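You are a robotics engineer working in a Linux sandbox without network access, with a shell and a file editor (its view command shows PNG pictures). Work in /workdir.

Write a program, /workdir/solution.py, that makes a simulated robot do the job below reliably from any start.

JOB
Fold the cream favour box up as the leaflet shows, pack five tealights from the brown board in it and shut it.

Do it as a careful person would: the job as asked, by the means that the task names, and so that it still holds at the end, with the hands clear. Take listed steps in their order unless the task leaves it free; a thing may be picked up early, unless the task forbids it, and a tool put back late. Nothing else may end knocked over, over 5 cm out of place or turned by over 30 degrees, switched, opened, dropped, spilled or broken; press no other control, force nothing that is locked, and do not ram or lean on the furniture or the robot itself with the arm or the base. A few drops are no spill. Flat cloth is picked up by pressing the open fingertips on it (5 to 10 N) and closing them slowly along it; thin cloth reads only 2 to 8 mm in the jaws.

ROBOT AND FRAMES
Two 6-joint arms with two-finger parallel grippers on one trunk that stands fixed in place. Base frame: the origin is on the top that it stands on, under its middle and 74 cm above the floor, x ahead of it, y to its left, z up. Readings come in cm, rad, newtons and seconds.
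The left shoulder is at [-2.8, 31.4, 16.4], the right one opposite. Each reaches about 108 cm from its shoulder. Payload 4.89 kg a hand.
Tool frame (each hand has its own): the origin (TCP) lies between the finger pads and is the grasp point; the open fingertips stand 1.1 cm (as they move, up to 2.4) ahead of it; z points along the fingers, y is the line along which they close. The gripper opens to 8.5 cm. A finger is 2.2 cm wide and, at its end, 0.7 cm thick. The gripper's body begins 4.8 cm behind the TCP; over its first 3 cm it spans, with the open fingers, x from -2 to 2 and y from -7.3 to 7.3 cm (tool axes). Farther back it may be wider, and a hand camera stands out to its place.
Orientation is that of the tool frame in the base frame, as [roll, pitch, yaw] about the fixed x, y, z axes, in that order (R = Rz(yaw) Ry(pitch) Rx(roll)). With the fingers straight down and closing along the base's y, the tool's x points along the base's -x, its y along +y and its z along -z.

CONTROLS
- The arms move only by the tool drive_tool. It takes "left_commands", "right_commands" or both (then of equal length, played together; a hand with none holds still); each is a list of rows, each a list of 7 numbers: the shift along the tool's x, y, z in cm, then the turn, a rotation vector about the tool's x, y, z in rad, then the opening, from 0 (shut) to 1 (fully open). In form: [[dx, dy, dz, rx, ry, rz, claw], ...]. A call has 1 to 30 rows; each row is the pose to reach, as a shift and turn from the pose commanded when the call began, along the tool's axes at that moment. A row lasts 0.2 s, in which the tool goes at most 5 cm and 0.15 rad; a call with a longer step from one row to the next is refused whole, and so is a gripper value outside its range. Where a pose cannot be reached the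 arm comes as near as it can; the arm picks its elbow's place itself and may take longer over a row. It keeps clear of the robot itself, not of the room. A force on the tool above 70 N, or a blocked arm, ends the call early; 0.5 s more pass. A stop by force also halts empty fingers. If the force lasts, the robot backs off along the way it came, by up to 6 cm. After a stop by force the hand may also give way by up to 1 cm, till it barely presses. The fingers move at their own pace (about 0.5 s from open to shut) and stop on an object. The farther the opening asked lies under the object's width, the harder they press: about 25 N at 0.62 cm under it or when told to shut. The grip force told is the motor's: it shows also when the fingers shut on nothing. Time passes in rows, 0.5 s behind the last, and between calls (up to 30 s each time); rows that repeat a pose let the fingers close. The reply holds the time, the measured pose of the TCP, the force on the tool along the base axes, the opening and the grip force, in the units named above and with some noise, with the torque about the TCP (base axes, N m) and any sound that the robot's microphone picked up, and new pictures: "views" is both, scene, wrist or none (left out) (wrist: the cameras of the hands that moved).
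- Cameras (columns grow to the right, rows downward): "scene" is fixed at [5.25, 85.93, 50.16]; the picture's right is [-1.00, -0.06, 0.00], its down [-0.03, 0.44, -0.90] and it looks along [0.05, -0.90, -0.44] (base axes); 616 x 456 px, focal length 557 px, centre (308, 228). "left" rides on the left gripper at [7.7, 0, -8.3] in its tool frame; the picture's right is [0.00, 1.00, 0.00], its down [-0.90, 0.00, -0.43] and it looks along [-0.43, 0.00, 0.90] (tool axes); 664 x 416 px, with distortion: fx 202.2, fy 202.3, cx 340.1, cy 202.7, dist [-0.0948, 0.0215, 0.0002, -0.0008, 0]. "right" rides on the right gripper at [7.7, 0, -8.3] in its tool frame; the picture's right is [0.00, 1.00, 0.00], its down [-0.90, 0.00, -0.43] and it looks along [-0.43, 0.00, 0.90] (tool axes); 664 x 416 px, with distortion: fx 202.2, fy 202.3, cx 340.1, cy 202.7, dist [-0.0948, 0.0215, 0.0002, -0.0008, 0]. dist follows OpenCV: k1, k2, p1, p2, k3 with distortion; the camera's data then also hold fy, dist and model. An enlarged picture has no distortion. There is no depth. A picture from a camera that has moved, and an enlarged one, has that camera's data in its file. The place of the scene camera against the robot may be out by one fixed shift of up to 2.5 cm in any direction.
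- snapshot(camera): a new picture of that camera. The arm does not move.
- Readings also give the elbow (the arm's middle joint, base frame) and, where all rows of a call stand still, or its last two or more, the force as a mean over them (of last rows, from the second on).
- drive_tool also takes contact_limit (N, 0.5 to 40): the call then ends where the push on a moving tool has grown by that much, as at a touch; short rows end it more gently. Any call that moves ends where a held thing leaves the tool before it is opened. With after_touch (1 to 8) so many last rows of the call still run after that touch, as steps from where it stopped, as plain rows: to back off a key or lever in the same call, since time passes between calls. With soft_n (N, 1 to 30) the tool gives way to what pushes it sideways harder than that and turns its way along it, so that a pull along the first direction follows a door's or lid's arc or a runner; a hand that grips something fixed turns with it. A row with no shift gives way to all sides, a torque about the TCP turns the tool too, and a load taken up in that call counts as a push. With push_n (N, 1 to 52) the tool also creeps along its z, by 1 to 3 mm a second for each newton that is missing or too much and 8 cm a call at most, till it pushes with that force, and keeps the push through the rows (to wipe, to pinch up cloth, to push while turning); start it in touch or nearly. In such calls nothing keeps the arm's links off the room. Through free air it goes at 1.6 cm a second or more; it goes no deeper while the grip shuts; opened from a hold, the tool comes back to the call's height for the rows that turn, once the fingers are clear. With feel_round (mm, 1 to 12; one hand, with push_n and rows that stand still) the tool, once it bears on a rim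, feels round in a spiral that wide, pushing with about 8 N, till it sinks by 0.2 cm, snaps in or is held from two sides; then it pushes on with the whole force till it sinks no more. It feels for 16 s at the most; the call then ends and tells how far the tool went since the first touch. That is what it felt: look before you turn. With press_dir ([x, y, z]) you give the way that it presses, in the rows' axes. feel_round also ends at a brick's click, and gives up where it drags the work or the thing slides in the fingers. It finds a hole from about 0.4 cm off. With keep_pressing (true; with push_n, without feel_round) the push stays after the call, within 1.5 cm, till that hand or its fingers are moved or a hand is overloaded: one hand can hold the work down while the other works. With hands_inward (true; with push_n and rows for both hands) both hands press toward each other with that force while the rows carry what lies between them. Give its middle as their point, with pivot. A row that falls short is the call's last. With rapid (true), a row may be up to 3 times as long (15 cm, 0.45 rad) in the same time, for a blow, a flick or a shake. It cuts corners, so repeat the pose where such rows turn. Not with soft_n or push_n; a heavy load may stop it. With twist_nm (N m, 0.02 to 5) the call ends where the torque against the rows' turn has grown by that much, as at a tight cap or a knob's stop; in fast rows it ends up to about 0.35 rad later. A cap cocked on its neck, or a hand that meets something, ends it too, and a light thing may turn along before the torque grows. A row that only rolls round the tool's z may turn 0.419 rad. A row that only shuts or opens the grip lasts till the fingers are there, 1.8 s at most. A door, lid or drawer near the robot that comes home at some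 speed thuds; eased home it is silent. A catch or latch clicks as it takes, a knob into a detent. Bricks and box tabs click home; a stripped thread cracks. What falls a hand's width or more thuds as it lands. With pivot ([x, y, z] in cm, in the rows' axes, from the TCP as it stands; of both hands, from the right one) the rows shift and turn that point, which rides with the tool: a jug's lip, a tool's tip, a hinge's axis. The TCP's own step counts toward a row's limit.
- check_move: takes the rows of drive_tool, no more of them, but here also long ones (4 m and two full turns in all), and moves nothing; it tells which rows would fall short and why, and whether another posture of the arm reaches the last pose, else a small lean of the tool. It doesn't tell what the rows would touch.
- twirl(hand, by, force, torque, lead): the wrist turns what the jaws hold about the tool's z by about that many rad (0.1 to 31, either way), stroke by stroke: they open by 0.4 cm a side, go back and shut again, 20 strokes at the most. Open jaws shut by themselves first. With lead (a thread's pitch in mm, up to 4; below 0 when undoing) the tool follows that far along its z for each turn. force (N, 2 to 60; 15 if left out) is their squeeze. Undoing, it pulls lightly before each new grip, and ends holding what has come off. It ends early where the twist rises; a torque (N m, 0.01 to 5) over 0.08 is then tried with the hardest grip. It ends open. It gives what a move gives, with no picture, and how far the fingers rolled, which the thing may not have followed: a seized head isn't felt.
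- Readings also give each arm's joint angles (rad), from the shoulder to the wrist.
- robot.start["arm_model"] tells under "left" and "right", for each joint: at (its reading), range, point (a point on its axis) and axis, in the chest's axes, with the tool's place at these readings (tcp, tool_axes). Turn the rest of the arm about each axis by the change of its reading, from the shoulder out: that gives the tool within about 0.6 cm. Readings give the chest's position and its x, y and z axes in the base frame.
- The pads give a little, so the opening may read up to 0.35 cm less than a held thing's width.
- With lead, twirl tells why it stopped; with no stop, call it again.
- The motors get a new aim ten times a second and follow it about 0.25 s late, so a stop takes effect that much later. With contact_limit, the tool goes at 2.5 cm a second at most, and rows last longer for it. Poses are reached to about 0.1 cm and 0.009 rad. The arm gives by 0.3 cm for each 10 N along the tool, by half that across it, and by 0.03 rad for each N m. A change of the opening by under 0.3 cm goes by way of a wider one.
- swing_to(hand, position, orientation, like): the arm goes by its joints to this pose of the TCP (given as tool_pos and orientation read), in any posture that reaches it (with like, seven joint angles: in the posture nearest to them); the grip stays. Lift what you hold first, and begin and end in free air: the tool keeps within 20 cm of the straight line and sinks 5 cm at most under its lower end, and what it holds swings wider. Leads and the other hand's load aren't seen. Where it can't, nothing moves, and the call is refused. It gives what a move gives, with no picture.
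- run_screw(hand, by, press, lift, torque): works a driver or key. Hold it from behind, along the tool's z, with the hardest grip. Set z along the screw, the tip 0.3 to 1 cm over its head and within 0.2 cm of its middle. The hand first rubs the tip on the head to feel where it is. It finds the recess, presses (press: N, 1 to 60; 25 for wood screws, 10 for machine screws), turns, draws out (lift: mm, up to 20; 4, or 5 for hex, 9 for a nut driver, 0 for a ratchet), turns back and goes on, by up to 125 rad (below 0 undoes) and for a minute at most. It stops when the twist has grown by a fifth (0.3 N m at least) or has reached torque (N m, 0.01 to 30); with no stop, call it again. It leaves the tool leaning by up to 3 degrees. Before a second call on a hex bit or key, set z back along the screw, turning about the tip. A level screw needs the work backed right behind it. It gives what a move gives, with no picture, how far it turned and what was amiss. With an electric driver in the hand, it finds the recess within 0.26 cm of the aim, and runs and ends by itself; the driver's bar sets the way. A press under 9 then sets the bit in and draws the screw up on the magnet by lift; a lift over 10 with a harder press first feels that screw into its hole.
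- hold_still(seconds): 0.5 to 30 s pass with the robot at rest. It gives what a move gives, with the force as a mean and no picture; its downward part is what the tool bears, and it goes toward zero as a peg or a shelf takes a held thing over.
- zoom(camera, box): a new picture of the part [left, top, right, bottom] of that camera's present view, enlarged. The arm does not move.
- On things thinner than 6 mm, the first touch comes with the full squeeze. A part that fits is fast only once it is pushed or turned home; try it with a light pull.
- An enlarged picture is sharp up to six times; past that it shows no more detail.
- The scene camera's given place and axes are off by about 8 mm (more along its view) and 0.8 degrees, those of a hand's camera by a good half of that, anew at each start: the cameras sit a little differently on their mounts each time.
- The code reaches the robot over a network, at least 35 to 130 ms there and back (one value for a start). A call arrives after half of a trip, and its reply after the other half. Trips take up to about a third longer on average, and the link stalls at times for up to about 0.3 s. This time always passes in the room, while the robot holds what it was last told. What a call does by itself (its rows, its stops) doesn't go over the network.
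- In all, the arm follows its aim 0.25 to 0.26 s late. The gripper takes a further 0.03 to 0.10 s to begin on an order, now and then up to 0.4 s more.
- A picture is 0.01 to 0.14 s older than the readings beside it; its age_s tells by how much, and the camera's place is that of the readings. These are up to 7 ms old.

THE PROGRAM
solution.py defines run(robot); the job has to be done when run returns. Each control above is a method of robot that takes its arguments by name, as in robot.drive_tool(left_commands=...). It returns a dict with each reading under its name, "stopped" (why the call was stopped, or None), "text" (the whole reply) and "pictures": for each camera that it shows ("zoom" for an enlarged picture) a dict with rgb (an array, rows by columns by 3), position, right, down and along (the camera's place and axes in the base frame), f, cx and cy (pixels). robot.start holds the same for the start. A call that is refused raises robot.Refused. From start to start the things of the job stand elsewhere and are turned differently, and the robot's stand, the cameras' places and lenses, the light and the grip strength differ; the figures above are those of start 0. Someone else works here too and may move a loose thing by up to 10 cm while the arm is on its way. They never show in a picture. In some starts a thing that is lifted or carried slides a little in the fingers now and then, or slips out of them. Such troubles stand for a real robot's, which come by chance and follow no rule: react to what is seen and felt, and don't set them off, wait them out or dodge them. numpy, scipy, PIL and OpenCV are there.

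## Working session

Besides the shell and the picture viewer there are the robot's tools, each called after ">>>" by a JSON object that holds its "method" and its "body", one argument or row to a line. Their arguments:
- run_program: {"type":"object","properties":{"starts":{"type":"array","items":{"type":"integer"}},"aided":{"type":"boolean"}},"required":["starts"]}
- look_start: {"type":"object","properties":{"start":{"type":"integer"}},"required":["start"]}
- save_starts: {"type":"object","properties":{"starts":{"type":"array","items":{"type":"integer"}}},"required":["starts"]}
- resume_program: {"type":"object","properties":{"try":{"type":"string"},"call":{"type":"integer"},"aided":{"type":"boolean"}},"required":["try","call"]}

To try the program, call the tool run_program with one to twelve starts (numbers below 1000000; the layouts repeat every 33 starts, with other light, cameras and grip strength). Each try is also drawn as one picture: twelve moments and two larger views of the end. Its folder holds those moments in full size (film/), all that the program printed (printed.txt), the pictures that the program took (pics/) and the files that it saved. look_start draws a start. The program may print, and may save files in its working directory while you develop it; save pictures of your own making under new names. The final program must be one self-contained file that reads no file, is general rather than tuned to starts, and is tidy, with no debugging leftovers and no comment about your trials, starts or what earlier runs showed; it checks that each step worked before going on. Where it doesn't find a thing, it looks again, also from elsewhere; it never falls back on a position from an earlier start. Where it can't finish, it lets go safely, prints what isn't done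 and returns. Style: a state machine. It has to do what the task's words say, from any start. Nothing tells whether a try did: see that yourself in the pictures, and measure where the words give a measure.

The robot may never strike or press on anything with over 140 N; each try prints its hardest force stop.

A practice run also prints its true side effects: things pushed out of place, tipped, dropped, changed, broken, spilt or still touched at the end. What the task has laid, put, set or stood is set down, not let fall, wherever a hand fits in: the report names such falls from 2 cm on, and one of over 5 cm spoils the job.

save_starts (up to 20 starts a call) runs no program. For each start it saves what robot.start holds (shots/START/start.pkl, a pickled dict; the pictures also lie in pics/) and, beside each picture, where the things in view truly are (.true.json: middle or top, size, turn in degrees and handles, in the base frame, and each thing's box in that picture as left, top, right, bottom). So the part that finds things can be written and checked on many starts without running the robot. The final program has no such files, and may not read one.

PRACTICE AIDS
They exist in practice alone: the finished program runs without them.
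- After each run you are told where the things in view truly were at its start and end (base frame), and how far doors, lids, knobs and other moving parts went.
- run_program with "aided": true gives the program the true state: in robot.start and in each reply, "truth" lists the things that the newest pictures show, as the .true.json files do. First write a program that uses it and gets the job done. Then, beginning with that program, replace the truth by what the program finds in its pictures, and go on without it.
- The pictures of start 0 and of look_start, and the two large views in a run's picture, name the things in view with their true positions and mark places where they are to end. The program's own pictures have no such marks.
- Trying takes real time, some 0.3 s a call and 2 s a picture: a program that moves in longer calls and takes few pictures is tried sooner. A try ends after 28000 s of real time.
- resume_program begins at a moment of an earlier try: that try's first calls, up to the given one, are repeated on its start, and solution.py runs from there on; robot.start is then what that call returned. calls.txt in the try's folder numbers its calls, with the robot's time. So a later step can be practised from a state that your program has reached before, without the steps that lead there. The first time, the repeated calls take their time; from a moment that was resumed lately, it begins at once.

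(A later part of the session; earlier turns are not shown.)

```bash
cd /workdir; cat src/e_fold.py src/z_dev.py
```

```text
# ---------------------------------------------------------------- folding

def rolled_over(pose):
    return pose._replace(R=pose.R * [-1, -1, 1])


class Folder:
    """Carries out the folds."""

    def __init__(self, rig, eyes):
        self.rig, self.room, self.eyes = rig, rig.room, eyes
        self.fold = self.stance = self.holder = None
        self.worker, self.tries, self.clicked = rig.arms[0], Counter(), False

    def box_grips(self, heading):
        """Ways to take hold of the box, each as its awkwardness and poses from above down to the hold:
        a pinch on a raised side, or two fingertips pressed on the flat card."""
        state = self.room.state
        for name, lean in product(standing_sides(state), (0, -15, 15, -30, 30)):
            out = PANELS[name].out
            R = rot(X, lean) @ rot(Y, out[0] * (90 - state[name]) * .7) @ frame(-Z, X)
            grip = tip_at(folded(name, 11.3 * out + CARD / 2 * Z, state), R, 0.)
            ready = grip._replace(w=3.)
            yield abs(lean) / 30, [shifted(ready, 7 * Z), shifted(ready, 3 * Z), ready, grip]
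        if not standing_sides(state):
            for y, turn, lean in product((0, 4, 17), (0, 45, 90, 135), (0, -18, 18)):
                across = rot_z(turn) @ unit(cross(Z, heading + .01 * X))
                R = rot(across, lean) @ frame(-Z, across)
                yield (abs(lean) / 40 + y / 20 + sind(turn) / 2,
                       [tip_at(vec(0, y, z + 1.1 * abs(sind(lean))), R, 5.) for z in (HOVER, 1.5, .5, -.3)])

    def shift_plan(self, way):
        """The best (clearance, arm, poses) for taking the box along a way."""
        rig, best = self.rig, (-20, -20, None, None)
        for cost, grip in sorted(self.box_grips(to_local(way[0], way[-1:] * [1, 1, 0])[0]), key=lambda grip: grip[0]):
            for poses, arm in product((grip, [rolled_over(pose) for pose in grip]), rig.arms):
                path = ([pose_at(way[0], pose) for pose in poses] + [pose_at(place, poses[-1]) for place in way]
                        + [pose_at(way[-1], pose) for pose in poses[::-1]])
                backed = poses[-1].w == 0 or self.room.table_gap(np.array([pose.p for pose in path])).min() > 2
                if backed and best[0] < 2.5 - cost:
                    gap = min(2.5, rig.path_gap(arm, path))
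                    best = max(best, (gap - cost, gap, arm, path), key=lambda option: option[0])
        return best[1:]

    def shift_legs(self, way, most=3):
        """A way as legs (arm, poses, place reached), each as long as a hand can follow; empty if that fails."""
        for share in (1, .65, .35)[:3 if most > 1 else 1]:
            end = int(np.ceil(share * (len(way) - 1)))
            gap, arm, path = self.shift_plan(way[:end + 1])
            if gap > .5:
                rest = self.shift_legs(way[end:], most - 1) if end < len(way) - 1 else []
                return [(arm, path, way[end])] + rest if rest or end == len(way) - 1 else []
        return []

    def shift_box(self, arm, path, place):
        rig = self.rig
        DEV.log(' shift', arm.name, len(path) - 8, self.room.box, '->', place)  #DEV
        rig.make_way(arm, path)
        rig.travel(arm, path[0])
        self.eyes.confirm_box([arm], .6)
        if rig.play({arm: path[1:3]}, contact_limit=12):
            raise Trouble('something is under the hand')
        rig.play({arm: path[3:4]}, .4, wait=3)
        rig.play({arm: path[4:-3]}, 1.6, .06)
        rig.play({arm: path[-3:-2]}, wait=3)
        rig.play({arm: path[-2:]})
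        self.room.box = place
        self.eyes.view_box(arm)

    def better_place(self, tasks, least_value):
        """The legs of a way to a place where one of the tasks has more room than least_value."""
        ways, legs = Ways(self.room), []
        for task, choices in [(task, ways.choices(task)) for task in tasks] * (24 // len(tasks)):
            way = next(choices, None) if least_value < 1.7 else None
            if way is not None:
                value = task.plan(self.room, way[-1], self.rig.rng)[0]
                found = self.shift_legs(way) if value > least_value else []
                DEV.log('  at', way[-1], task.name, round(value, 1), len(found))  #DEV
                if found:
                    legs, least_value = found, value
        return legs

    def make_room(self, make_tasks):
        """Plan one of some tasks, moving the box if there is no room for any: (task, stance, working arm)."""
        rig, room = self.rig, self.room
        for need in np.linspace(1.3, .5, 6):
            tasks, best = make_tasks(room.state), (-np.inf,)
            for task in tasks:
                if best[0] < need:
                    value, stance, side = task.plan(room, room.box, rig.rng)
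                    DEV.log(' plan', task.name, round(value, 1), side, stance if value > 0 else '')  #DEV
                    best = max(best, (value, task, stance, rig.arms[side > 0]), key=lambda option: option[0])
            legs = self.better_place(tasks, max(best[0], 0) + .3) if best[0] < need else []
            if legs:
                self.shift_box(*legs[0])
            elif best[0] > .3:
                return best[1:]
            else:
                break
        raise Trouble('there is no room to work')

    def take_stance(self, make_folds):
        """Press the card down and bring the working hand over the start of a fold."""
        rig, room = self.rig, self.room
        fold, stance, _ = self.fold, self.stance, self.worker = self.make_room(make_folds)
        holder = self.holder = rig.other(self.worker)
        local = [fold.hold(stance, height) for height in (fold.hover, 3, -.7)]
        rig.make_way(holder, [pose_at(room.box, pose) for pose in local])
        rig.travel(holder, pose_at(room.box, local[0]))
        self.eyes.confirm_box([holder], .9)
        down = [pose_at(room.box, pose) for pose in local]
        rig.play({holder: down[1:2]})
        touched = rig.play({holder: down[2:]}, wait=1, contact_limit=4) or holder.force[2] > 4
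        if not touched or holder.pose.p[2] > down[2].p[2] + 1.5:
            raise Trouble('the card is not at the expected height')
        DEV.log(' touch', holder.pose.p[2] - down[2].p[2] - .7, holder.force)  #DEV
        holder.holding = True
        if fold.name in LID_FLAPS:
            room.state, room.worked = {**room.state, **LID_FLAT}, room.worked | set(LID_FLAT)
        for _ in range(2):
            sink = np.clip(((30 if fold.on_wall else 35) - holder.force[2]) / STIFFNESS, -.3, .8)
            rig.play({holder: [shifted(holder.aim, -sink * Z)]}, .4, wait=1)
        rig.travel(self.worker, self.poses([hovering(fold.marks[0])])[0])
        self.eyes.confirm_box(rig.arms, 1.2)
        if holder.force[2] < 14:
            raise Trouble('the hand that holds the box down has slipped')
        room.worked |= {name for mark in fold.marks for name in mark.state if mark.state[name] != room.state.get(name, 0)}
        self.tries[fold.name] += 1

    def poses(self, marks, offset=0.):
        return [pose_at(self.room.box, self.fold.work(self.stance, mark._replace(point=mark.point + offset)))
                for mark in marks]

    def follow(self, marks, offset=0., **options):
        """Take the working finger through marks. Returns the force on it in the box's axes."""
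        self.rig.play({self.worker: self.poses(marks, offset)}, **options)
        return self.worker.force @ rot_z(self.room.box[2])

    def let_go(self):
        holder = self.holder
        holder.holding = False
        self.rig.play({holder: [shifted(holder.aim, rise * Z) for rise in (.7, 1.4, self.fold.hover + .5)]})

    def press_edge(self, mark, offset, force):
        """Press the finger against a panel's edge. Returns the offset from the marks that gives this force."""
        out = self.fold.out
        for _ in range(4):
            push = self.follow([mark], offset, step=.6, wait=1) @ out
            DEV.say(self, 'preload')  #DEV
            offset = offset + out * (push - force) / STIFFNESS
            if push > 4:
                return offset
        raise Trouble('the edge is not where it was seen')

    def lift_edge(self, edge, first_top):
        """Raise a flat panel's edge: press against it, carry it up by friction, and grip lower."""
        low = edge(0, overlap=.1, push=-.9)
        felt = self.follow([shifted_mark(low, 1.5 * Z), shifted_mark(low, .4 * Z), low], wait=1)
        offset = self.press_edge(edge(0, overlap=.1, push=.45), np.clip(felt[2] - 3, -4, 10) / STIFFNESS * Z, 16)
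        angles = [a for a in (0, 0, 3, 7, 12, 17, 22, 28, 34, 41, 48) if a <= first_top]
        self.follow([edge(a, overlap=.1, push=.45) for a in angles], offset, wait=1)
        DEV.say(self, 'stroke 1')  #DEV
        overlap = .55 + .11 * edge.panel.length
        self.follow([edge(a, overlap=.1, push=-.8) for a in (first_top - 5, 22)] + [edge(12, 0, overlap, -1)], offset)
        offset = self.press_edge(edge(12, 0, overlap, .3), offset, 10)
        self.follow([edge(a, 0, overlap, .3) for a in (12, 17, 23, 29, 36, 43, 50)], offset)
        DEV.say(self, 'stroke 2')  #DEV

    def catch_edge(self, edge, angle, wall=0.):
        """Set the finger under the edge of a panel that already stands up."""
        self.follow([shifted_mark(edge(angle, wall, push=-1.2), 2 * Z), edge(angle, wall, push=-1.2), edge(angle, wall)])

    def fold_flap(self, names):
        self.take_stance(lambda state: [flap_fold(name, state) for name in names])
        name = self.fold.name
        top, rest = BENDS[name]
        edge, now = Edge(name, self.room.state), self.room.state.get(name, 0)
        if now < 20:
            self.lift_edge(edge, 34)
        else:
            self.catch_edge(edge, min(now - 5, 75))
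        self.follow([edge(a) for a in np.linspace(np.clip(now, 55, 80), top, 14)], wait=1)
        self.rig.call('hold_still', seconds=9)
        DEV.say(self, 'over')  #DEV
        away = edge(rest - 15, push=-1)
        self.follow([edge(a) for a in np.linspace(top, rest, 7)] + [away, hovering(away)])
        self.room.state = {**edge.bent(min(top, 155), 0), name: rest}
        self.let_go()

    def pinch_fold(self, make_folds):
        self.take_stance(make_folds)
        fold = self.fold
        self.follow([shifted_mark(fold.mark(fold.now, 2.5), 3 * Z)])
        if self.rig.play({self.worker: self.poses([fold.mark(fold.now, 2.5)])}, contact_limit=8):
            raise Trouble('a finger met the card')
        self.follow([fold.mark(fold.now)], wait=3)
        DEV.say(self, 'gripped')  #DEV
        self.follow([fold.mark(angle) for angle in np.linspace(fold.now, fold.top, 20)], wait=1)
        self.rig.call('hold_still', seconds=8)
        DEV.say(self, 'ear over' if 'ear' in fold.name else 'lifted back')  #DEV
        self.follow([fold.mark(angle) for angle in np.linspace(fold.top, fold.rest, 9)])
        loose = fold.mark(fold.rest, 2.5)
        self.follow([loose], wait=2)
        self.follow([shifted_mark(loose, -3 * loose.normal[:, 2]), shifted_mark(hovering(loose), -3 * loose.normal[:, 2])])
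        self.room.state = fold.bent(fold.rest)
        self.let_go()

    def turn_ear(self, names):
        self.pinch_fold(lambda state: [EarFold(name, state) for name in names])

    def raise_back(self):
        self.pinch_fold(lambda state: [BackFold(wing, state) for wing in WINGS])

    def fold_front(self):
        self.take_stance(lambda state: [front_fold(state)])
        state = self.room.state
        if front_closed(state):
            self.straddle(state)
        elif state.get('front wall', 0) < 30:
            self.raise_front(state)
            self.roll_over(state, 42, 22, 18)
        else:
            self.roll_over(state, *(state.get(name, 0) for name in FRONT))
        self.tuck_tabs(state)
        self.room.state = {**state, **LATCHED}
        self.let_go()

    def raise_front(self, state):
        edge, (wall, bend) = Edge('inner wall', state), front_angles(state)
        if wall + bend < 15:
            self.lift_edge(edge, 48)
        else:
            self.catch_edge(edge, bend - 5, wall)
        self.follow([edge(a, wall) for a in (56, 63, 70)] + [edge(70, a) for a in np.linspace(wall, 86, 11)], wait=15)
        DEV.say(self, 'up')  #DEV
        self.follow([edge(*angles) for angles in ((58, 80), (48, 70), (38, 58), (28, 45), (20, 33), (12, 25))])
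        behind = hovering(crease_mark(state, 20, 10, 5))
        self.follow([behind._replace(roll=roll, width=0.) for roll in range(0, 91, 15)])

    def roll_over(self, state, wall, top, inner):
        """Push the front wall upright and bend its top square; bent less, it would keep the tabs out of
        their slots. The fingers stay shut meanwhile, as a single one would curl. Then, while the inner
        finger keeps the wall up, the outer one comes down behind it."""
        behind = crease_mark(state, 20, 10, 5)
        rising = np.linspace([wall - 10, top, inner], [91, max(top, 35), max(inner, 28)], 7)
        self.follow([hovering(behind), behind] + [crease_mark(state, *angles) for angles in rising]
                    + [crease_mark(state, 92, angle, 28) for angle in (55, 75)], wait=1)
        DEV.say(self, 'crease')  #DEV
        for y, wait in ((-5.95, 1), (-5.6, 8)):
            self.follow([pinch_mark(state, y, 6.05, 0.)], step=.4, wait=2)
            DEV.say(self, 'relax')  #DEV
            self.follow([pinch_mark(state, -5.9, 4.5, 0.)], step=.4, wait=wait)
            DEV.say(self, 'flat')  #DEV
        self.follow([pinch_mark(state, -5.8, *mark) for mark in (
            (5.1, 0.), (5.7, 0.), (6.2, 0.), (6.2, .9), (6.2, 1.9), (6.2, 2.8), (6.2, 2.8), (6.2, 2.8, 15), (6.2, 2.8, 30))])
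        DEV.say(self, 'trap')  #DEV
        self.follow([pinch_mark(state, *mark) for mark in (
            (-5.1, 6.2, 2.8, 30), (-4.45, 6.2, 2.8, 30), (-3.9, 5.9, 3.2, 25), (-3.4, 5.6, 3.6, 20),
            (-2.76, 5.1, 4.1, 10), (-2.6, 4.4, 4.22, 0))])
        DEV.say(self, 'catch')  #DEV
        self.follow([pinch_mark(state, y, z, y + 6.86) for y, z in ((-2.85, 3.4), (-3.25, 2.5), (-3.7, 1.8))])

    def straddle(self, state):
        """Set the fingers on either side of the doubled front wall."""
        self.follow([hovering(pinch_mark(state, -4.2, 7.5, 4.))], wait=2)
        self.follow([pinch_mark(state, -4.2, z, 3.4) for z in (4, 2)])

    def tuck_tabs(self, state):
        """Pinch the two walls together low down, where the fingers have most leverage, then press the tabs home."""
        def pinch(*points):
            self.follow([pinch_mark(state, y, z, y + 6.86) for y, z in points], wait=1)

        self.rig.sounds = ''
        for attempt in range(3):
            if attempt:
                self.straddle(state)
            for _ in range(3):
                pinch((-4.2, 1.35))
                DEV.say(self, 'low')  #DEV
                pinch((-4.7, 1.3), (-5.3, 1.45), (-5.9, 1.6))
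                self.follow([pinch_mark(state, -6.38, 1.7, 0.)], wait=3)
                DEV.say(self, 'shut')  #DEV
                if self.worker.pose.w < 1.15:
                    break
            else:
                raise Trouble('the inner wall does not come down')
            self.follow([pinch_mark(state, -6.05, z, .65) for z in (1.6, 1.3, 1 - .2 * attempt)], wait=2)
            DEV.say(self, 'down')  #DEV
            self.follow([pinch_mark(state, -5, 1.2, 2.7)], wait=2)
            DEV.say(self, 'loose')  #DEV
            self.follow([pinch_mark(state, -5, 7.5, 2.7)])
            if self.rig.sounds.count('click') < 2:
                self.follow([pinch_mark(state, -6.2, 7.5, 0.)], wait=2)
                self.follow([pinch_mark(state, -6.2, z, 0.) for z in (6.2, 5.7, 5.3, 5, 4.6 - .2 * attempt)], wait=2)
                DEV.say(self, 'home')  #DEV
                self.follow([pinch_mark(state, -6.2, z, 0.) for z in (6, 7.5)])
            self.clicked = 'click' in self.rig.sounds
            if self.clicked:
                break
        self.follow([hovering(pinch_mark(state, -5, 7.5, 0.))])

    def shut_lid(self):
        """The back wall comes up first, so that the wings pass over the ears. The other hand then bends
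        the flap in past the front wall; its spring against that wall is what keeps the lid shut."""
        self.take_stance(lambda state: [lid_fold(state)])
        state, rig, helper = self.room.state, self.rig, self.holder
        edge, start = Edge('lid', state), (state.get('lid', 0), state.get('back wall', 0), 3.5)

        def guide(*points):
            return [pose_at(self.room.box, self.fold.guide(self.stance, point)) for point in points]

        self.follow([edge(*start, -2), edge(*start)])
        upright = max(start[0], 12), 92, 1.9
        self.follow([edge(*mark) for mark in np.linspace(start, upright, 6)[1:]]
                    + [lid_mark(state, angle) for angle in np.linspace(upright[0], 44, 7)[1:]], step=1.2)
        rig.call('hold_still', seconds=9)
        DEV.say(self, 'lid 44')  #DEV
        helper.holding = False
        rig.play({helper: [shifted(helper.aim, rise * Z) for rise in (.6, 1, 1.4)]}, wait=1)
        rig.play({helper: guide(vec(0, -9.5, 6.5), vec(0, -9.5, 11.5))})
        DEV.say(self, 'lid free')  #DEV
        rig.play({self.worker: self.poses([lid_mark(state, angle) for angle in (48, 52, 56)])}, contact_limit=12)
        DEV.say(self, 'lid 56')  #DEV
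        rig.play({helper: guide(*(flap_point(56, angle) for angle in np.linspace(min(state['flap'] - 10, 90), FLAP_IN, 6)))}, wait=1)
        DEV.say(self, 'lid bent')  #DEV
        for angle, distance in ((62, 3), (68, 2.8), (74, 2.1)):
            rig.play({self.worker: self.poses([lid_mark(state, angle)]), helper: guide(flap_point(angle, FLAP_IN, distance))}, contact_limit=12)
            DEV.say(self, f'lid guided {angle}')  #DEV
        rig.play({helper: guide(vec(0, -7.5, 7), vec(0, -11, 10))})
        DEV.say(self, 'lid alone')  #DEV
        for angle in (82, 88, 91):
            rig.play({self.worker: self.poses([lid_mark(state, angle)])}, contact_limit=12)
            DEV.say(self, f'lid {angle}')  #DEV
        rig.call('hold_still', seconds=3)
        self.room.state = {**state, **SHUT}
        self.follow([hovering(lid_mark(state, 90))])

    def press_lid(self):
        """Push a lid down again that stands ajar with its flap inside."""
        rig, room = self.rig, self.room
        paths = [[pose_at(room.box, tip_at(vec(0, -3, z), rot_z(yaw) @ frame(-Z, Y), 0.)) for z in (14, WALL_HEIGHT - .4)]
                 for yaw in range(0, 360, 45)]
        self.tries['pressing'] += 1
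        _, arm, path = max(((rig.path_gap(arm, path), arm, path) for arm in rig.arms for path in paths), key=lambda option: option[0])
        rig.make_way(arm, path)
        rig.travel(arm, path[0])
        self.eyes.confirm_box([arm], 1.5)
        rig.play({arm: path[1:]}, contact_limit=12)
        rig.call('hold_still', seconds=8)
        rig.play({arm: path[:1]})
        room.state, room.worked, self.worker = {**room.state, **SHUT}, set(LID_FLAT), arm


import pickle, time, os
np.set_printoptions(precision=2, suppress=True, linewidth=200)
class Dev:
    def __init__(s): s.f=open('log.txt','a'); s.n=0; s.truth={}; s.seen={}; s.tl=[]; s.t=0; s.k=0; s.last={}; s.text=''; s.t0=time.time(); s.rig=None
    def log(s,*a): print(*a,file=s.f,flush=True)
    def clock(s): return f'[{s.n}] t={s.t} cpu={time.process_time():.0f} real={time.time()-s.t0:.0f}'
    def trouble(s,e):
        import traceback; s.log('TROUBLE',str(e)[:300] if isinstance(e,Trouble) else 'BUG '+traceback.format_exc())
    def extra(s,r):
        keys=('head pan','stops so far','time','left_','right_','chest','left joints','right joints','stopped in row')
        return ' | '.join(l for l in r['text'].split('\n') if not l.startswith(keys))[:200]
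    def called(s,name,r):
        s.n+=1; s.t=r.get('time',s.t); s.text=r['text']
        if name=='drive_tool' and not r['stopped'] and s.extra(r): s.log('   note:',s.extra(r))
        if r.get('pictures'):
            T=r.get('truth') or []
            s.seen={t['name'].replace('cream favour ','').replace('box ','').replace('lid wing','wing').replace('lid flap','flap').replace('tuck flap','flap'):t for t in T}; s.truth.update(s.seen)
            s.tl=[t for t in T if t['name']=='tealight']
    def ang(s): return {k:t['now'] for k,t in s.seen.items() if 'now' in t}
    def place(s,n): t=s.truth[n]; return np.array([*t['centre'][:2],t['yaw']],float)
    def err(s,place):
        if 'box' not in s.seen: return ''
        e=place-s.place('box'); e[2]=(e[2]+180)%360-180; return f'e={e}'+' BADPOSE'*int(norm(e*[1,1,.25])>.45)
    def changes(s):
        a=s.ang(); c={k:v for k,v in a.items() if abs(v-s.last.get(k,0))>1.5}; s.last.update(c); return ' '.join(f'{k}={v}' for k,v in c.items())
    def keep(s,tag,views,rig,**more):
        s.k+=1; room=rig.room; pickle.dump(dict(tag=tag,pictures={v.arm.name:v.picture for v in views},truth=s.truth,seen=list(s.seen),tl=s.tl,q=[a.q for a in rig.arms],poses=[tuple(a.pose) for a in rig.arms],
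            cams={a.name:(a.camera_error,a.white) for a in rig.arms},state=dict(room.state),box=room.box,worked=room.worked,board=room.board,leaflet=room.leaflet,**more),open(f'v{s.k:03d}.pkl','wb'))
    def viewed(s,eyes,views,place,state):
        s.keep('view',views,eyes.rig,fit=(place,state),before=eyes.seen_state); tr=s.ang()
        got=' '.join(f'{k}={state.get(k,0):.0f}'+(f'/{tr[k]:.0f}'+'!!'*int(abs(tr[k]-state.get(k,0))>8) if k in tr else '') for k in PANELS if k in eyes.room.worked or abs(state.get(k,0)-eyes.seen_state.get(k,0))>5 or abs(state.get(k,0)-tr.get(k,state.get(k,0)))>8)
        s.changes(); s.log(s.clock(),f'v{s.k}',views[0].arm.name,place,s.err(place),f'q={eyes.model.quality(views,place,state):.2f}',got)
    def confirmed(s,eyes,views,place):
        s.keep('confirm',views,eyes.rig); s.log(f'  confirm v{s.k} d={place-eyes.room.box} q={eyes.model.quality(views,place,eyes.room.state):.2f}',s.err(place))
    def lit(s,expected,lights):
        c=[np.array(t['centre']) for t in s.tl]; l=lights[norm(lights-expected).argmin()] if len(lights) else expected*np.nan
        s.log('  light d',l-expected,'e',min((l-x for x in c),key=norm) if c else '')
    def say(s,f,tag):
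        a=f.worker; force=a.force@rot_z(f.room.box[2]); n=s.n; ex=s.extra(dict(text=s.text)); ch=''
        if s.verbose(tag): s.keep(tag,[f.eyes.view(a)],f.rig); ch=s.changes()
        s.log(f'  [{n}]',tag,'f',np.round([force@f.fold.out,force@f.fold.across,force[2]],1),'w',a.pose.w,'z',round(a.pose.p[2]+tip_length(a.pose.w)*a.pose.R[2,2],2),'hf',f.holder.force[2],ch,ex)
    def verbose(s,tag): return tag in ('up','crease','flat','trap','catch','shut','loose','lid 44','lid bent','lid alone','lid 91')
DEV=Dev()
```

```bash
cd /workdir; cat src/f_pack.py; cat tools/f.sh tools/ed.py; cat tools/pl.py; nproc; free -g | head -2
```

```text
# ---------------------------------------------------------------- packing
# A tealight is lowered where the fingers have room and slid to its place, pushing its neighbour along,
# so that all five end clear of the lid's wings and flap: (the way the fingers close, path).

SPOTS = [(90, [(-2.9, -2.3)]), (90, [(2.9, -2.3), (1.15, -2.3)]),
         (90, [(-2.9, 2.8)]), (90, [(2.9, 2.8), (1.15, 2.8)]), (0, [(5.4, .2), (4.8, .2)])]
GRIP_DEPTH, CARRY_HEIGHT, LIGHT_MIDDLE = 1.2, 7.2, LIGHT_HEIGHT / 2 * Z


def free_spot(packed):
    """The next spot that the packed tealights leave free, or else the roomiest place that the hand can reach."""
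    def gap(spot):
        yaw, path = spot
        fingers = path[0] + np.outer([1, -1], [-sind(yaw), cosd(yaw)]) * (LIGHT_RADIUS + .4)
        return min(gaps(np.array(path[:1]), LIGHT_RADIUS, others, LIGHT_RADIUS) + .3,
                   gaps(np.array(path[-1:]), LIGHT_RADIUS, others, 1.3), gaps(fingers, .3, others, LIGHT_RADIUS))

    others = np.array([*packed, (0, 50)])
    spare = ([(90, [point[:2]]) for point in grid(np.arange(-2.8, 3, .4), np.arange(-2.5, 3.2, .4))]
             + [(0, [(x, 0)]) for x in np.arange(-5.6, 6, .4)])
    spot = next((spot for spot in SPOTS if gap(spot) > 0), max(spare, key=gap))
    if gap(spot) < 0:
        raise Trouble('there is no room in the box')
    return spot


def light_grip(foot, yaw, lean, width=0.):
    """The pose that holds a tealight standing at foot."""
    R = rot_z(yaw) @ frame(vec(sind(lean), 0, -cosd(lean)), Y)
    return tip_at(foot + (LIGHT_HEIGHT - GRIP_DEPTH) * Z, R, 2 * LIGHT_RADIUS)._replace(w=width)


class Placing(Task):
    """One tealight's way into the box. Its stance: which tealight, the hand's roll as it takes it,
    its lean, and which way round it stands in the box."""

    leeway = 9

    def __init__(self, room, spot):
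        self.name, (self.yaw, self.path) = 'tealight', spot
        self.feet = room.lights - LIGHT_MIDDLE
        self.bounds = np.array([(0, len(self.feet) - .001), (-180, 180), (-30, 30), (0, 1.999)]).T
        self.swept = box_points(room.state)

    def take(self, stance, height=0., width=6.5):
        return light_grip(self.feet[stance[..., 0].astype(int)] + height * Z, stance[..., 1], stance[..., 2], width)

    def put(self, stance, point, height=CARD, width=0.):
        return light_grip(vec(*point, height), self.yaw + 180 * stance[..., 3].astype(int), stance[..., 2], width)

    def clearance(self, room, side, place, stances, floor):
        def arm(pose):
            q, usable = inverse(side, pose)
            spheres = forward(side, q, pose.w)[1]
            return q, spheres, np.where(usable, room.arm_gap(spheres), -20)

        box = to_world(place, raised(self.swept))
        idle = forward(-side, np.array([[q1, -.12, .7, .58, 1.57, 0] for q1 in (1.7, 1.3, .9, .5, 0)]))[1]
        idle = idle[room.arm_gap(idle) > 1.5]
        neighbours = np.array([np.r_[np.delete(room.lights, i, 0), [-50 * Z]] for i in range(len(self.feet))])
        taking, spheres, gap = arm(self.take(stances))
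        hand, radii = spheres[:, HAND:], RADII[HAND:]
        apart = arm_gap(spheres[:, None], idle[None])
        gap = least(gap + .5, arm(self.take(stances, 12))[2] + .5, gaps(hand, radii, box, 0) + 1.5,
                    gaps(hand, radii, neighbours[stances[:, 0].astype(int)], 2.1) + 2)
        for point, height in ((self.path[-1], CARD), (self.path[0], CARD), (self.path[0], CARRY_HEIGHT + 3)):
            pose = self.put(stances, point, height, 5.)
            putting, spheres, free = arm(pose_at(place, pose))
            finger = pose.p - (WALL_HEIGHT - 3) * pose.R[..., 2] / -pose.R[:, 2:, 2]
            gap = least(gap, free, gaps(spheres[:, HAND:FINGERS], RADII[HAND:FINGERS], box, 0) + 1.5,
                        1.5 + 3 * ([7.1, 4.9] - abs(finger[:, :2])).min(1))
        apart = np.minimum(apart + .5, arm_gap(spheres[:, None], idle[None]) - 1).max(1, initial=-20)
        return least(gap, apart, 2.6 - .03 * abs(stances[:, 2]) - .03 * abs(taking - putting)[:, 5])


class Packer:
    """Carries tealights into the box."""

    def __init__(self, folder):
        self.folder, self.rig, self.room, self.eyes = folder, folder.rig, folder.room, folder.eyes
        self.arm = self.origin = None  # the hand that holds a tealight, and where it took it

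    def carry(self, goal):
        """Straight and level if that way is free."""
        arm, rig = self.arm, self.rig
        start, turn = arm.aim, turn_between(arm.aim.R, goal.R)
        line = [Pose(start.p + (goal.p - start.p) * t, start.R @ Rotation.from_rotvec(turn * t).as_matrix(), 0.)
                for t in np.linspace(0, 1, 16)]
        spheres = rig.spheres_at(arm, line)[0]
        if min(rig.path_gap(arm, line), arm_gap(spheres, rig.other(arm).spheres()).min()) > 1:
            rig.play({arm: [goal]}, 3.)
        else:
            DEV.log(' carry by route')  #DEV
            rig.travel(arm, goal)
        self.check_hold()

    def check_hold(self):
        DEV.log('  held', self.arm.pose.w, self.arm.force)  #DEV
        if self.arm.pose.w < 1.5:
            self.origin = None
            raise Trouble('the tealight is not in the fingers')

    def take(self, task, stance):
        rig, arm, index = self.rig, self.arm, int(stance[0])
        for height, tolerance in ((12, 1.5), (2.5, .7)):
            rig.play({arm: [task.take(stance, height)]})
            task.feet[index] = self.eyes.find_light(arm, task.feet[index] + LIGHT_MIDDLE, tolerance) - LIGHT_MIDDLE
        if rig.play({arm: [task.take(stance, 2.5), task.take(stance)]}, contact_limit=6):
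            raise Trouble('a finger met something')
        rig.play({arm: [task.take(stance, width=0.)]}, wait=3)
        self.origin, self.room.lights = arm.aim, np.delete(self.room.lights, index, 0)
        rig.play({arm: [task.take(stance, 1, 0.), task.take(stance, CARRY_HEIGHT - task.feet[index, 2], 0.)]}, 2.5)
        self.check_hold()

    def lower(self, pose):
        """Bring the tealight down until it stands. Returns how much higher than the pose that is."""
        self.rig.play({self.arm: [shifted(pose, -.1 * Z)]}, contact_limit=4)
        self.check_hold()
        return self.arm.pose.p[2] - pose.p[2]

    def release(self):
        arm, self.origin = self.arm, None
        opened = arm.aim._replace(w=arm.pose.w + .65)
        self.rig.play({arm: [opened]}, wait=3)
        self.rig.play({arm: [shifted(opened, rise * Z) for rise in (1.2, 3, 10)]})

    def pack_one(self, spot):
        def put(*arguments):
            return pose_at(room.box, task.put(stance, *arguments))

        rig, room = self.rig, self.room
        task, stance, arm = self.folder.make_room(lambda state: [Placing(room, spot)])
        self.arm = self.folder.worker = arm
        rig.make_way(arm, [task.take(stance), task.take(stance, 14), put(task.path[0]), put(task.path[0], 14)])
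        rig.travel(arm, task.take(stance, 12))
        self.take(task, stance)
        self.carry(put(task.path[0], CARRY_HEIGHT))
        self.eyes.confirm_box([arm], 1.5)
        rig.play({arm: [put(task.path[0], CARRY_HEIGHT)]})
        early = self.lower(put(task.path[0]))
        DEV.log(' down', round(early, 2))  #DEV
        if early > GRIP_DEPTH:
            raise Trouble('something is under the tealight')
        floor = CARD + early + .05
        rig.play({arm: [put(point, floor + .12) for point in task.path] + [put(task.path[-1], floor)]}, 1., wait=1)
        self.release()

    def put_back(self):
        """Return a tealight that is still in the fingers."""
        if self.origin:
            above = shifted(self.origin, CARRY_HEIGHT * Z)
            self.rig.play({self.arm: [shifted(self.arm.aim, (above.p[2] - self.arm.aim.p[2]) * Z)]})
            self.carry(above)
            self.lower(shifted(self.origin, -BOARD[2] * Z))
            self.release()


#!/bin/bash
grep -v "stop: .*by as much" | sed -e 's/  */ /g' -e 's/left/L/g; s/right/R/g; s/front/F/g; s/back/B/g; s/ wall//g; s/\[ /[/g' | cut -c1-${1:-140}
def sub(p,a,b,n=1):
    p='/workdir/'+p; s=open(p).read(); assert a in s,(p,a); open(p,'w').write(s.replace(a,b) if n==0 else s.replace(a,b,n))
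def cut(p,a,b,new):
    p='/workdir/'+p; s=open(p).read(); i=s.index(a); j=s.index(b,i) if b else len(s); open(p,'w').write(s[:i]+new+s[j:])
"""helpers for perception work"""
import sys,pickle,glob,os,re,time
os.environ['OMP_NUM_THREADS']='1'
sys.path.insert(0,'/workdir/tools')
from mont import mont
exec(open('/workdir/src/a_geom.py').read())
np.set_printoptions(precision=2,suppress=True,linewidth=200)
LAY=pickle.load(open('/workdir/tmp/layouts.pkl','rb'))
def layout(n):
    l=LAY[n%33]; return [np.array([*l[k][0][:2],l[k][1]],float) for k in('box','board','lf')]
def load(f): return pickle.load(open(f,'rb'))
def tplace(v,n='box'): t=v['truth'][n]; return np.array([*t['centre'][:2],t['yaw']],float)
def tstate(v): return {k:t['now'] for k,t in v['truth'].items() if 'now' in t}
exec(open('/workdir/src/c_see.py').read())
class FA:
    def __init__(s,name): s.name=name; s.side=1 if name=='right' else -1; s.white=None; s.camera_error=np.zeros(6); s.pose=Pose(0,0,0.)
def mkviews(v,arms):
    S=[forward(sd,np.array(q),p[2])[1] for sd,q,p in zip((-1,1),v['q'],v['poses'])]; out=[]
    for k,p in v['pictures'].items():
        if k=='scene': continue
        i=int(k=='right'); arms[k].pose=Pose(*v['poses'][i])
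        out.append(View(p,arms[k],[(S[i][:HAND],RADII[:HAND]),(S[1-i],RADII),*[(np.insert(np.linspace(a,b,20),1,0,1),r) for a,b,r in MAST]]))
    return out
def draw(M,view,place,state,scale=2.5,box=(150,0,530,260)):
    im=cv2.resize((view.picture['rgb']*(.6+.4*view.layers['seen'][...,None])).astype('u1'),None,fx=scale,fy=scale,interpolation=cv2.INTER_CUBIC)
    owner,hinge,local,at,across,st=M.edges(view,place,state,2)
    for a,s,h in zip(at,st.max(1),hinge): cv2.circle(im,tuple(int(x) for x in ((a+.5)*scale-.5)*4),6 if h==0 else 4,(0,200,0) if s>.5 else (255,0,0),-1,cv2.LINE_AA,2)
    return im[int(box[1]*scale):int(box[3]*scale),int(box[0]*scale):int(box[2]*scale)]
def calarms(d):
    arms={k:FA(k) for k in('left','right')}
    for k,a in arms.items(): a.camera_error,a.white=load('/workdir/tmp/camcal.pkl')[d][k]
    return arms
2
               total        used        free      shared  buff/cache   available
Mem:               3           0           1           0           1           3
```

```bash
cd /workdir; for d in runs/050_*; do echo $d $(grep END $d/log.txt | cut -c1-400); done; ls runs/050_start358 | head -5; head -c 9000 runs/050_start358/log.txt
```

```text
runs/050_start330 END [] [549] t=1230.4 cpu=111 real=2005 {'left side': 1, 'right side': 1, 'left back ear': 1, 'right back ear': 1, 'left front ear': 1, 'right front ear': 1, 'inner wall': 1, 'flap': 1, 'right wing': 1, 'left wing': 1, 'back wall': 1, 'troubles': 1, 'lid': 1}
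runs/050_start331 END [] [465] t=985.2 cpu=68 real=1622 {'troubles': 1, 'left side': 1, 'right side': 1, 'left front ear': 1, 'left back ear': 1, 'right back ear': 1, 'right front ear': 1, 'inner wall': 1, 'right wing': 1, 'flap': 1, 'left wing': 1, 'back wall': 1, 'lid': 1}
runs/050_start334 END [] [498] t=1127.8 cpu=81 real=1832 {'troubles': 2, 'left side': 1, 'right side': 1, 'left back ear': 1, 'right back ear': 1, 'left front ear': 1, 'right front ear': 1, 'inner wall': 1, 'right wing': 1, 'flap': 1, 'left wing': 1, 'back wall': 1, 'lid': 1}
runs/050_start336 END [] [525] t=1175.2 cpu=100 real=1842 {'right side': 1, 'left side': 1, 'left front ear': 1, 'right front ear': 1, 'left back ear': 1, 'right back ear': 1, 'inner wall': 1, 'left wing': 1, 'flap': 1, 'right wing': 1, 'back wall': 1, 'lid': 1}
runs/050_start339 END ['the tray is not folded', 'the left wing is not folded', 'the right wing is not folded', 'the flap is not folded', 'only 0 tealights are packed', 'the lid is not shut'] [242] t=550.1 cpu=100 real=846 {'troubles': 14}
runs/050_start346 END [] [524] t=1177.3 cpu=100 real=1875 {'right side': 1, 'troubles': 2, 'left side': 1, 'right front ear': 1, 'left back ear': 1, 'right back ear': 1, 'left front ear': 1, 'inner wall': 1, 'right wing': 1, 'flap': 1, 'left wing': 1, 'back wall': 1, 'lid': 1}
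runs/050_start349 END [] [486] t=1086.8 cpu=90 real=1781 {'right side': 1, 'left side': 1, 'left front ear': 1, 'right front ear': 1, 'left back ear': 1, 'right back ear': 1, 'inner wall': 1, 'right wing': 1, 'flap': 1, 'left wing': 1, 'back wall': 1, 'lid': 1}
runs/050_start352 END [] [628] t=1468.5 cpu=136 real=2385 {'right side': 1, 'left side': 1, 'left front ear': 1, 'right back ear': 1, 'right front ear': 1, 'left back ear': 1, 'inner wall': 1, 'left wing': 2, 'right wing': 1, 'flap': 1, 'back wall': 2, 'troubles': 2, 'lid': 2}
runs/050_start357 END [] [531] t=1192.2 cpu=109 real=1910 {'troubles': 3, 'left side': 1, 'right side': 1, 'left front ear': 1, 'right front ear': 1, 'left back ear': 1, 'right back ear': 1, 'inner wall': 1, 'left wing': 1, 'flap': 1, 'right wing': 1, 'back wall': 1, 'lid': 1}
runs/050_start358 END ['the tray is not folded', 'the left wing is not folded', 'the right wing is not folded', 'the flap is not folded', 'only 0 tealights are packed', 'the lid is not shut'] [423] t=966.7 cpu=105 real=1626 {'left side': 1, 'right side': 1, 'left front ear': 1, 'right front ear': 1, 'left back ear': 1, 'right back ear': 1, 'troubles': 5, 'inner wall': 4}
runs/050_start359 END [] [505] t=1160.3 cpu=83 real=1848 {'right side': 1, 'left side': 1, 'left front ear': 1, 'right front ear': 1, 'left back ear': 1, 'right back ear': 1, 'inner wall': 1, 'flap': 1, 'right wing': 1, 'left wing': 1, 'back wall': 1, 'lid': 1}
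runs/050_start360 END [] [474] t=1052.5 cpu=95 real=1717 {'troubles': 1, 'right side': 1, 'left side': 1, 'left front ear': 1, 'right front ear': 1, 'right back ear': 1, 'left back ear': 1, 'inner wall': 1, 'right wing': 1, 'left wing': 1, 'flap': 1, 'back wall': 1, 'lid': 1}
calls.txt
film.png
log.txt
printed.txt
solution.py
== start [0] t=0 cpu=1 real=0
== survey [3] t=4.3 cpu=1 real=5
  found leaflet [ 35.72  18.43 -84.12] [0.82 0.9 ]
  found board [  8.32 -23.58 -82.47] [0.71 0.83]
  found box [  3.11  21.68 142.12] [0.65 0.97]
  calibrated [  3.69  21.37 143.14] [ 0.49 -0.43  0.33 -0.41  0.33  0.09] [-0.29 -0.35  0.8   0.23  0.27  0.05] [0.37 0.49 0.3  0.41 0.47 0.47 0.53 0.55]
== inspect [21] t=48.3 cpu=7 real=77
[24] t=57.0 cpu=7 real=89 v1 left [  3.64  21.38 143.18] e=[-0.16 -0.02  0.18] q=0.47 
== fold_side [24] t=57.0 cpu=7 real=89
 plan left side 2.4 1 [   1.27   -2.07   25.      1.83    6.5     4.18    0.56    0.33 -168.84]
  confirm v2 d=[ 0.01 -0.03  0.2 ] q=0.41 e=[-0.15 -0.05  0.38]
   stop: stopped in row 2 (left hand): the force on the tool changed by as much as was asked; the commanded pose now lies on the row's line, as far along as the tool got |  [ 2.04 -0.06  2.65  2.35  2.1   1.72]
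 touch -0.09784202954988319 [-0.5 -1.4  2.6]
  confirm v3 d=[ 0.02 -0.02 -0.18] q=0.39 e=[-0.13 -0.06  0.2 ]
  [36] preload f [16.   2.3  2.4] w 0.02 z 0.35 hf 35.8  
  [37] stroke 1 f [10.8  0.8  3.1] w 0.02 z 3.15 hf 36.1  
  [39] preload f [14.1  0.4  2.1] w 0.02 z 0.33 hf 35.9  
  [40] stroke 2 f [ 8.5 -1.5  4.2] w 0.02 z 3.28 hf 35.4  
  [42] over f [ 2.2 -1.8  6.9] w 0.02 z 2.3 hf 35.4  
== inspect [44] t=99.9 cpu=8 real=163
[47] t=107.8 cpu=9 real=174 v4 right [  3.66  21.55 143.51] e=[-0.14  0.15 -0.49] q=0.54 left side=91/91 left front ear=-28/-29 left back ear=-34/-29
  still leaflet 0.17 1.0
  still board 0.0 0.0
== fold_side [47] t=107.8 cpu=9 real=174
 plan right side -20 0 
  at [  8.16   3.55 101.51] right side 2.1 1
 shift right 14 [  3.66  21.55 143.51] -> [  8.16   3.55 101.51]
  confirm v5 d=[ 0.01 -0.06  0.05] q=0.59 e=[-0.14  0.09 -0.43]
[57] t=133.5 cpu=11 real=208 v6 right [  8.01   3.72 102.04] e=[-0.09  0.12  0.04] q=0.82 
 plan right side 1.7 -1 [ -2.91 -10.   -12.24   1.56  -4.18  -2.78  -0.37  -0.6  -16.44]
  confirm v7 d=[-0.09  0.    0.05] q=0.62 e=[-0.18  0.12  0.09]
   stop: stopped in row 1 (right hand): the force on the tool changed by as much as was asked; the commanded pose now lies on the row's line, as far along as the tool got |  [ 0.75  0.2   2.35  2.23  1.03 -0.89]
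 touch -0.1388520519176295 [1.4 0.4 1.4]
  confirm v8 d=[ 0.15  0.01 -0.07] q=0.77 e=[-0.13  0.13  0.02]
  [68] preload f [ 8.7 -2.   6.2] w 0.0 z 0.25 hf 34.5  
  [69] stroke 1 f [15.8 -1.6  5.5] w 0.0 z 3.1 hf 34.2  
  [71] preload f [17.2 -2.2  4. ] w 0.0 z 0.26 hf 35.0  
  [72] stroke 2 f [9.5 0.2 5.6] w 0.0 z 3.24 hf 35.1  
  [74] over f [ 1.1 -0.6  7.1] w 0.0 z 2.11 hf 34.3  
== inspect [76] t=175.6 cpu=12 real=283
[79] t=181.1 cpu=14 real=293 v9 left [  7.97   3.64 102.28] e=[-0.23  0.04  0.28] q=0.81 right side=93/92 right front ear=-32/-33 right back ear=-36/-33
  still leaflet 0.53 0.96
  still board 0.44 0.66
== turn_ear [79] t=181.1 cpu=14 real=293
 plan left front ear 1.4 1 [  0.     0.    -4.61   0.35   6.5    8.46   0.16   0.07 146.58]
  confirm v10 d=[ 0.13 -0.04 -0.08] q=0.75 e=[-0.11 -0.    0.2 ]
   stop: stopped in row 1 (left hand): the force on the tool changed by as much as was asked; the commanded pose now lies on the row's line, as far along as the tool got |  [ 1.46 -0.02  2.63  2.76  1.66 -0.47]
 touch -0.10080286002952676 [-0.6 -0.4  2.5]
  confirm v11 d=[-0.09  0.04  0.17] q=0.68 e=[-0.19  0.04  0.37]
  [91] gripped f [ 1.7 -0.5 -0.2] w 0.31 z 3.23 hf 32.6  
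  [94] ear over f [5.9 4.5 0.3] w 0.27 z 3.23 hf 33.3  
== inspect [98] t=227.6 cpu=16 real=372
[101] t=234.5 cpu=16 real=382 v12 right [  8.1    3.96 102.83] e=[-0.1   0.16 -0.17] q=0.80 left side=90/89 left front ear=85/87
  still leaflet 0.61 0.91
  still board 0.13 1.0
== turn_ear [101] t=234.5 cpu=16 real=382
 plan right front ear 1.7 -1 [ 0.    0.    4.21  1.25 -2.72 -1.74 -0.35 -0.34 41.68]
  confirm v13 d=[-0.15  0.    0.14] q=0.61 e=[-0.25  0.16 -0.04]
   stop: stopped in row 1 (right hand): the force on the tool changed by as much as was asked; the commanded pose now lies on the row's line, as far along as the tool got |  [ 0.87  0.15  2.42  2.51  1.12 -1.67]
 touch -0.03109055809670358 [0.5 0.5 1.8]
  confirm v14 d=[ 0.12 -0.05 -0.41] q=0.64 e=[-0.23  0.01 -0.44]
  [113] gripped f [-0.   0.8  0.4] w 0.26 z 3.35 hf 34.2  
  [116] ear over f [-0.3 -1.   3.9] w 0.26 z 3.3 hf 33.8  
== inspect [120] t=277.4 cpu=18 real=452
[123] t=282.8 cpu=18 real=460 v15 left [  8.13   4.04 102.79] e=[-0.17  0.04 -0.21] q=0.84 right side=90/89 right front ear=84/87
  still leaflet 0.55 0.93
  still board 0.47 0.65
== turn_ear [123] t=282.8 cpu=19 real=460
 plan left back ear -20 0 
 plan right back ear 0.7 -1 [ 0.    0.   -8.7   0.39  2.42 -9.74  0.01 -0.03 78.42]
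  at [ 14.13  16.04 174.79] left back ear 2.1 1
 shift right 14 [  8.13   4.04 102.79] -> [ 14.13  16.04 174.79]
  confirm v16 d=[0.05 0.04 0.16] q=0.87 e=[-0.13  0.08 -0.05]
[134] t=310.9 cpu=21 real=503 v17 right [ 14.05  16.34 174.79] e=[-0.05  0.04 -0.21] q=0.82 
 plan left back ear 2.3 1 [   0.      0.     22.97    0.44    4.25    1.57    0.3     0.13 -180.  ]
  confirm v18 d=[-0.04 -0.07  0.1 ] q=0.69 e=[-0.09 -0.03 -0.11]
   stop: stopped in row 2 (left hand): the force on the tool changed by as much as was asked; the commanded pose now lies on the row's line, as far along as the tool got |  [ 1.25 -0.11  2.68  2.57  1.89  1.17]
 touch -0.08497434624471567 [-0.4 -1.6  2.6]
  confirm v19 d=[-0.    0.14 -0.03] q=0.74 e=[-0.2   0.11 -0.14]
  [147] gripped f [2.6 1.1 0.5] w 0.32 z 3.31 hf 33.3  
  [150] ear over f [ 3.9 -9.4  0. ] w 0.52 z 3.39 hf 33.7  
== inspect [154] t=359.8 cpu=23 real=582
[157] t=367.1 cpu=24 real=592 v20 right [ 13.93  16.42 175.09] e=[-0.07  0.02  0.09] q=0.79 left side=89/89 left back ear=85/86
  still leaflet 0.42 0.91
  still board 0.77 0.84
== turn_ear [157] t=367.1 cpu=24 real=593
 plan right back ear 1.1 -1 [  0.     0.    -5.54   0.97  -4.03   0.57  -0.15   0.1  -36.57]
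  at [15.43  5.92 13.09] right back ear 1.6 0
  at [  6.43  11.92 133.09] right back ear 2.5 1
 shift left 9 [ 13.93  16.42 175.09] -> [  6.43  11.92 133.09]
  confirm v21 d=[ 0.1  -0.07  0.04] q=0.79 e=[ 0.02 -0.05  0.13]
[167] t=396.1 cpu=28 real=635 v22 left [  6.45  11.53 133.15] e=[-0.05 -0.07  0.15] q=0.53 
 plan right back ear 2.4 -1 [ 0.    0.   -7.2   0.   -1.11 -9.54 -0.24 -0.18  4.09]
  confirm v23 d=[-0.13  0.22  0.07] q=0.56 e=[-0.17  0.16  0.22]
   stop: stopped in row 2 (right hand): the force on the tool changed by as much as was asked; the commanded pose now lies on the row's line, as far along as the tool got |  [ 1.08  0.5   1.83  2.23  1.29 -1.35]
 touch -0.08763256012017595 [0.3 0.4 1.6]
  confirm v24 d=[ 0.04 -0.12  0.02] q=0.53 e=[-0.14  0.03  0.24]
  [181] gripped f [ 0.6 -2.1 -1.4] w 0.29 z 3.23 hf 31.1  
  [184] ear over f [-2.2 -7.6 -0.6] w 0.26 z 3.24 hf 31.6  
== inspect [188] t=448.6 cpu=29 real=717
[191] t=455.1 cpu=29 real=726 v25 left [  6.34  11.68 133.18] e=[-0.16  0.08  0.18] q=0.56 right side=89/88 right back ear=88/87
  still leaflet 0.63 0.88
  still board 0.43 0.63
== fold_front [191] t=455.1 cpu=29 real=726
 plan inner wall 1.0 1 [ -0.72  -1.   -18.66   2.16   6.13   1.5    0.57   0.37 100.17]
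  at [15.34  7.18 13.18] inner wall 1.8 0
  at [13.84 20.68 13.18] inner wall 0.2 0
  at [ 6.34 13.18 61.18] inner wall 1.4 0
  at [13.84  8.68 19.18] inner wall 2.3 0
  at [  9.34  14.68 187.18] inner wall -6.1 0
  at [ 6.34 20.68 97.18] inner wall -1.4 0
  at [  7.84  11.68 145.18] inner wall 0.6 0
  at [13.84 23.68  7.18] inner wall 0.7 0
  at [  0.34  17.68 229.18] inner wall -4.6 0
  at [15.34 10.18 13.18] inner wall 2.3 0
  at [ 4.84 17.68 43.18] inner wall 1.2 0
  at [  4.84  22.18 -16.82] inner wall -3.1 0
  at [ -1.16  14.68 169.18] inner wall -5.6 0
  at [ -1.16  14.68 103.18] inner wall -0.2 0
  at [ -1.16  14.68 217.18] inner wall -2.7 0
  at [13.84  5.68  7.18] inner wall -4.0 0
  at [ 6.34 14.68 85.18] inner wall -0.3 0
  at [ -1.16  20.68 -40.82] inner wall -3.8 0
  at [  9.34  13.18 151.18] inner wall -0.5 0
  at [10.84 23.68 25.18] inner wall 0.6 0
  at [-1.16 20.68 49.18] inner wall 0.4 0
  at [ 0.34 23.68 -4.82] inner wall -2.5 0
  at [ -1.16  19.18 103.18] inner wall 0.4 0
  at [ -1.16  20.68 229.18] inner wall -6.2 0
  confirm v26 d=[ 0.07 -0.08  0.38] q=0.50 e=[-0.09  0.    0.57]
   stop: stopped in row 1 (left hand): the force on the tool changed by as much as was asked; the commanded pose now lies on the row's line, as far along as the tool got |  [ 1.8  -0.07  2.67  2.62  2.17 -0.48]
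TROUBLE the card is not at the expected height
== recover [195] t=488.1 cpu=56 real=782
== survey [197] t=491.5 cpu=56 real=787
  found leaflet [ 36.2   18.4  -84.07] [0.82 0.92]
  found board [  8.73 -23.54 -83.62] [0.73 0.89]
  found box [  6.02  12.39 135.8 ] [0.7  0.97]
== inspect [205] t=508.1 cpu=62 real=816
[207] t=517.4 cpu=62 real=827 v27 right [  6.27  11.69 133.42] e=[-0.23  0.09  0.42] q=0.56 right side=80/78
== fold_front [207] t=517.4 cpu=62 real=827
 plan inner wall
```

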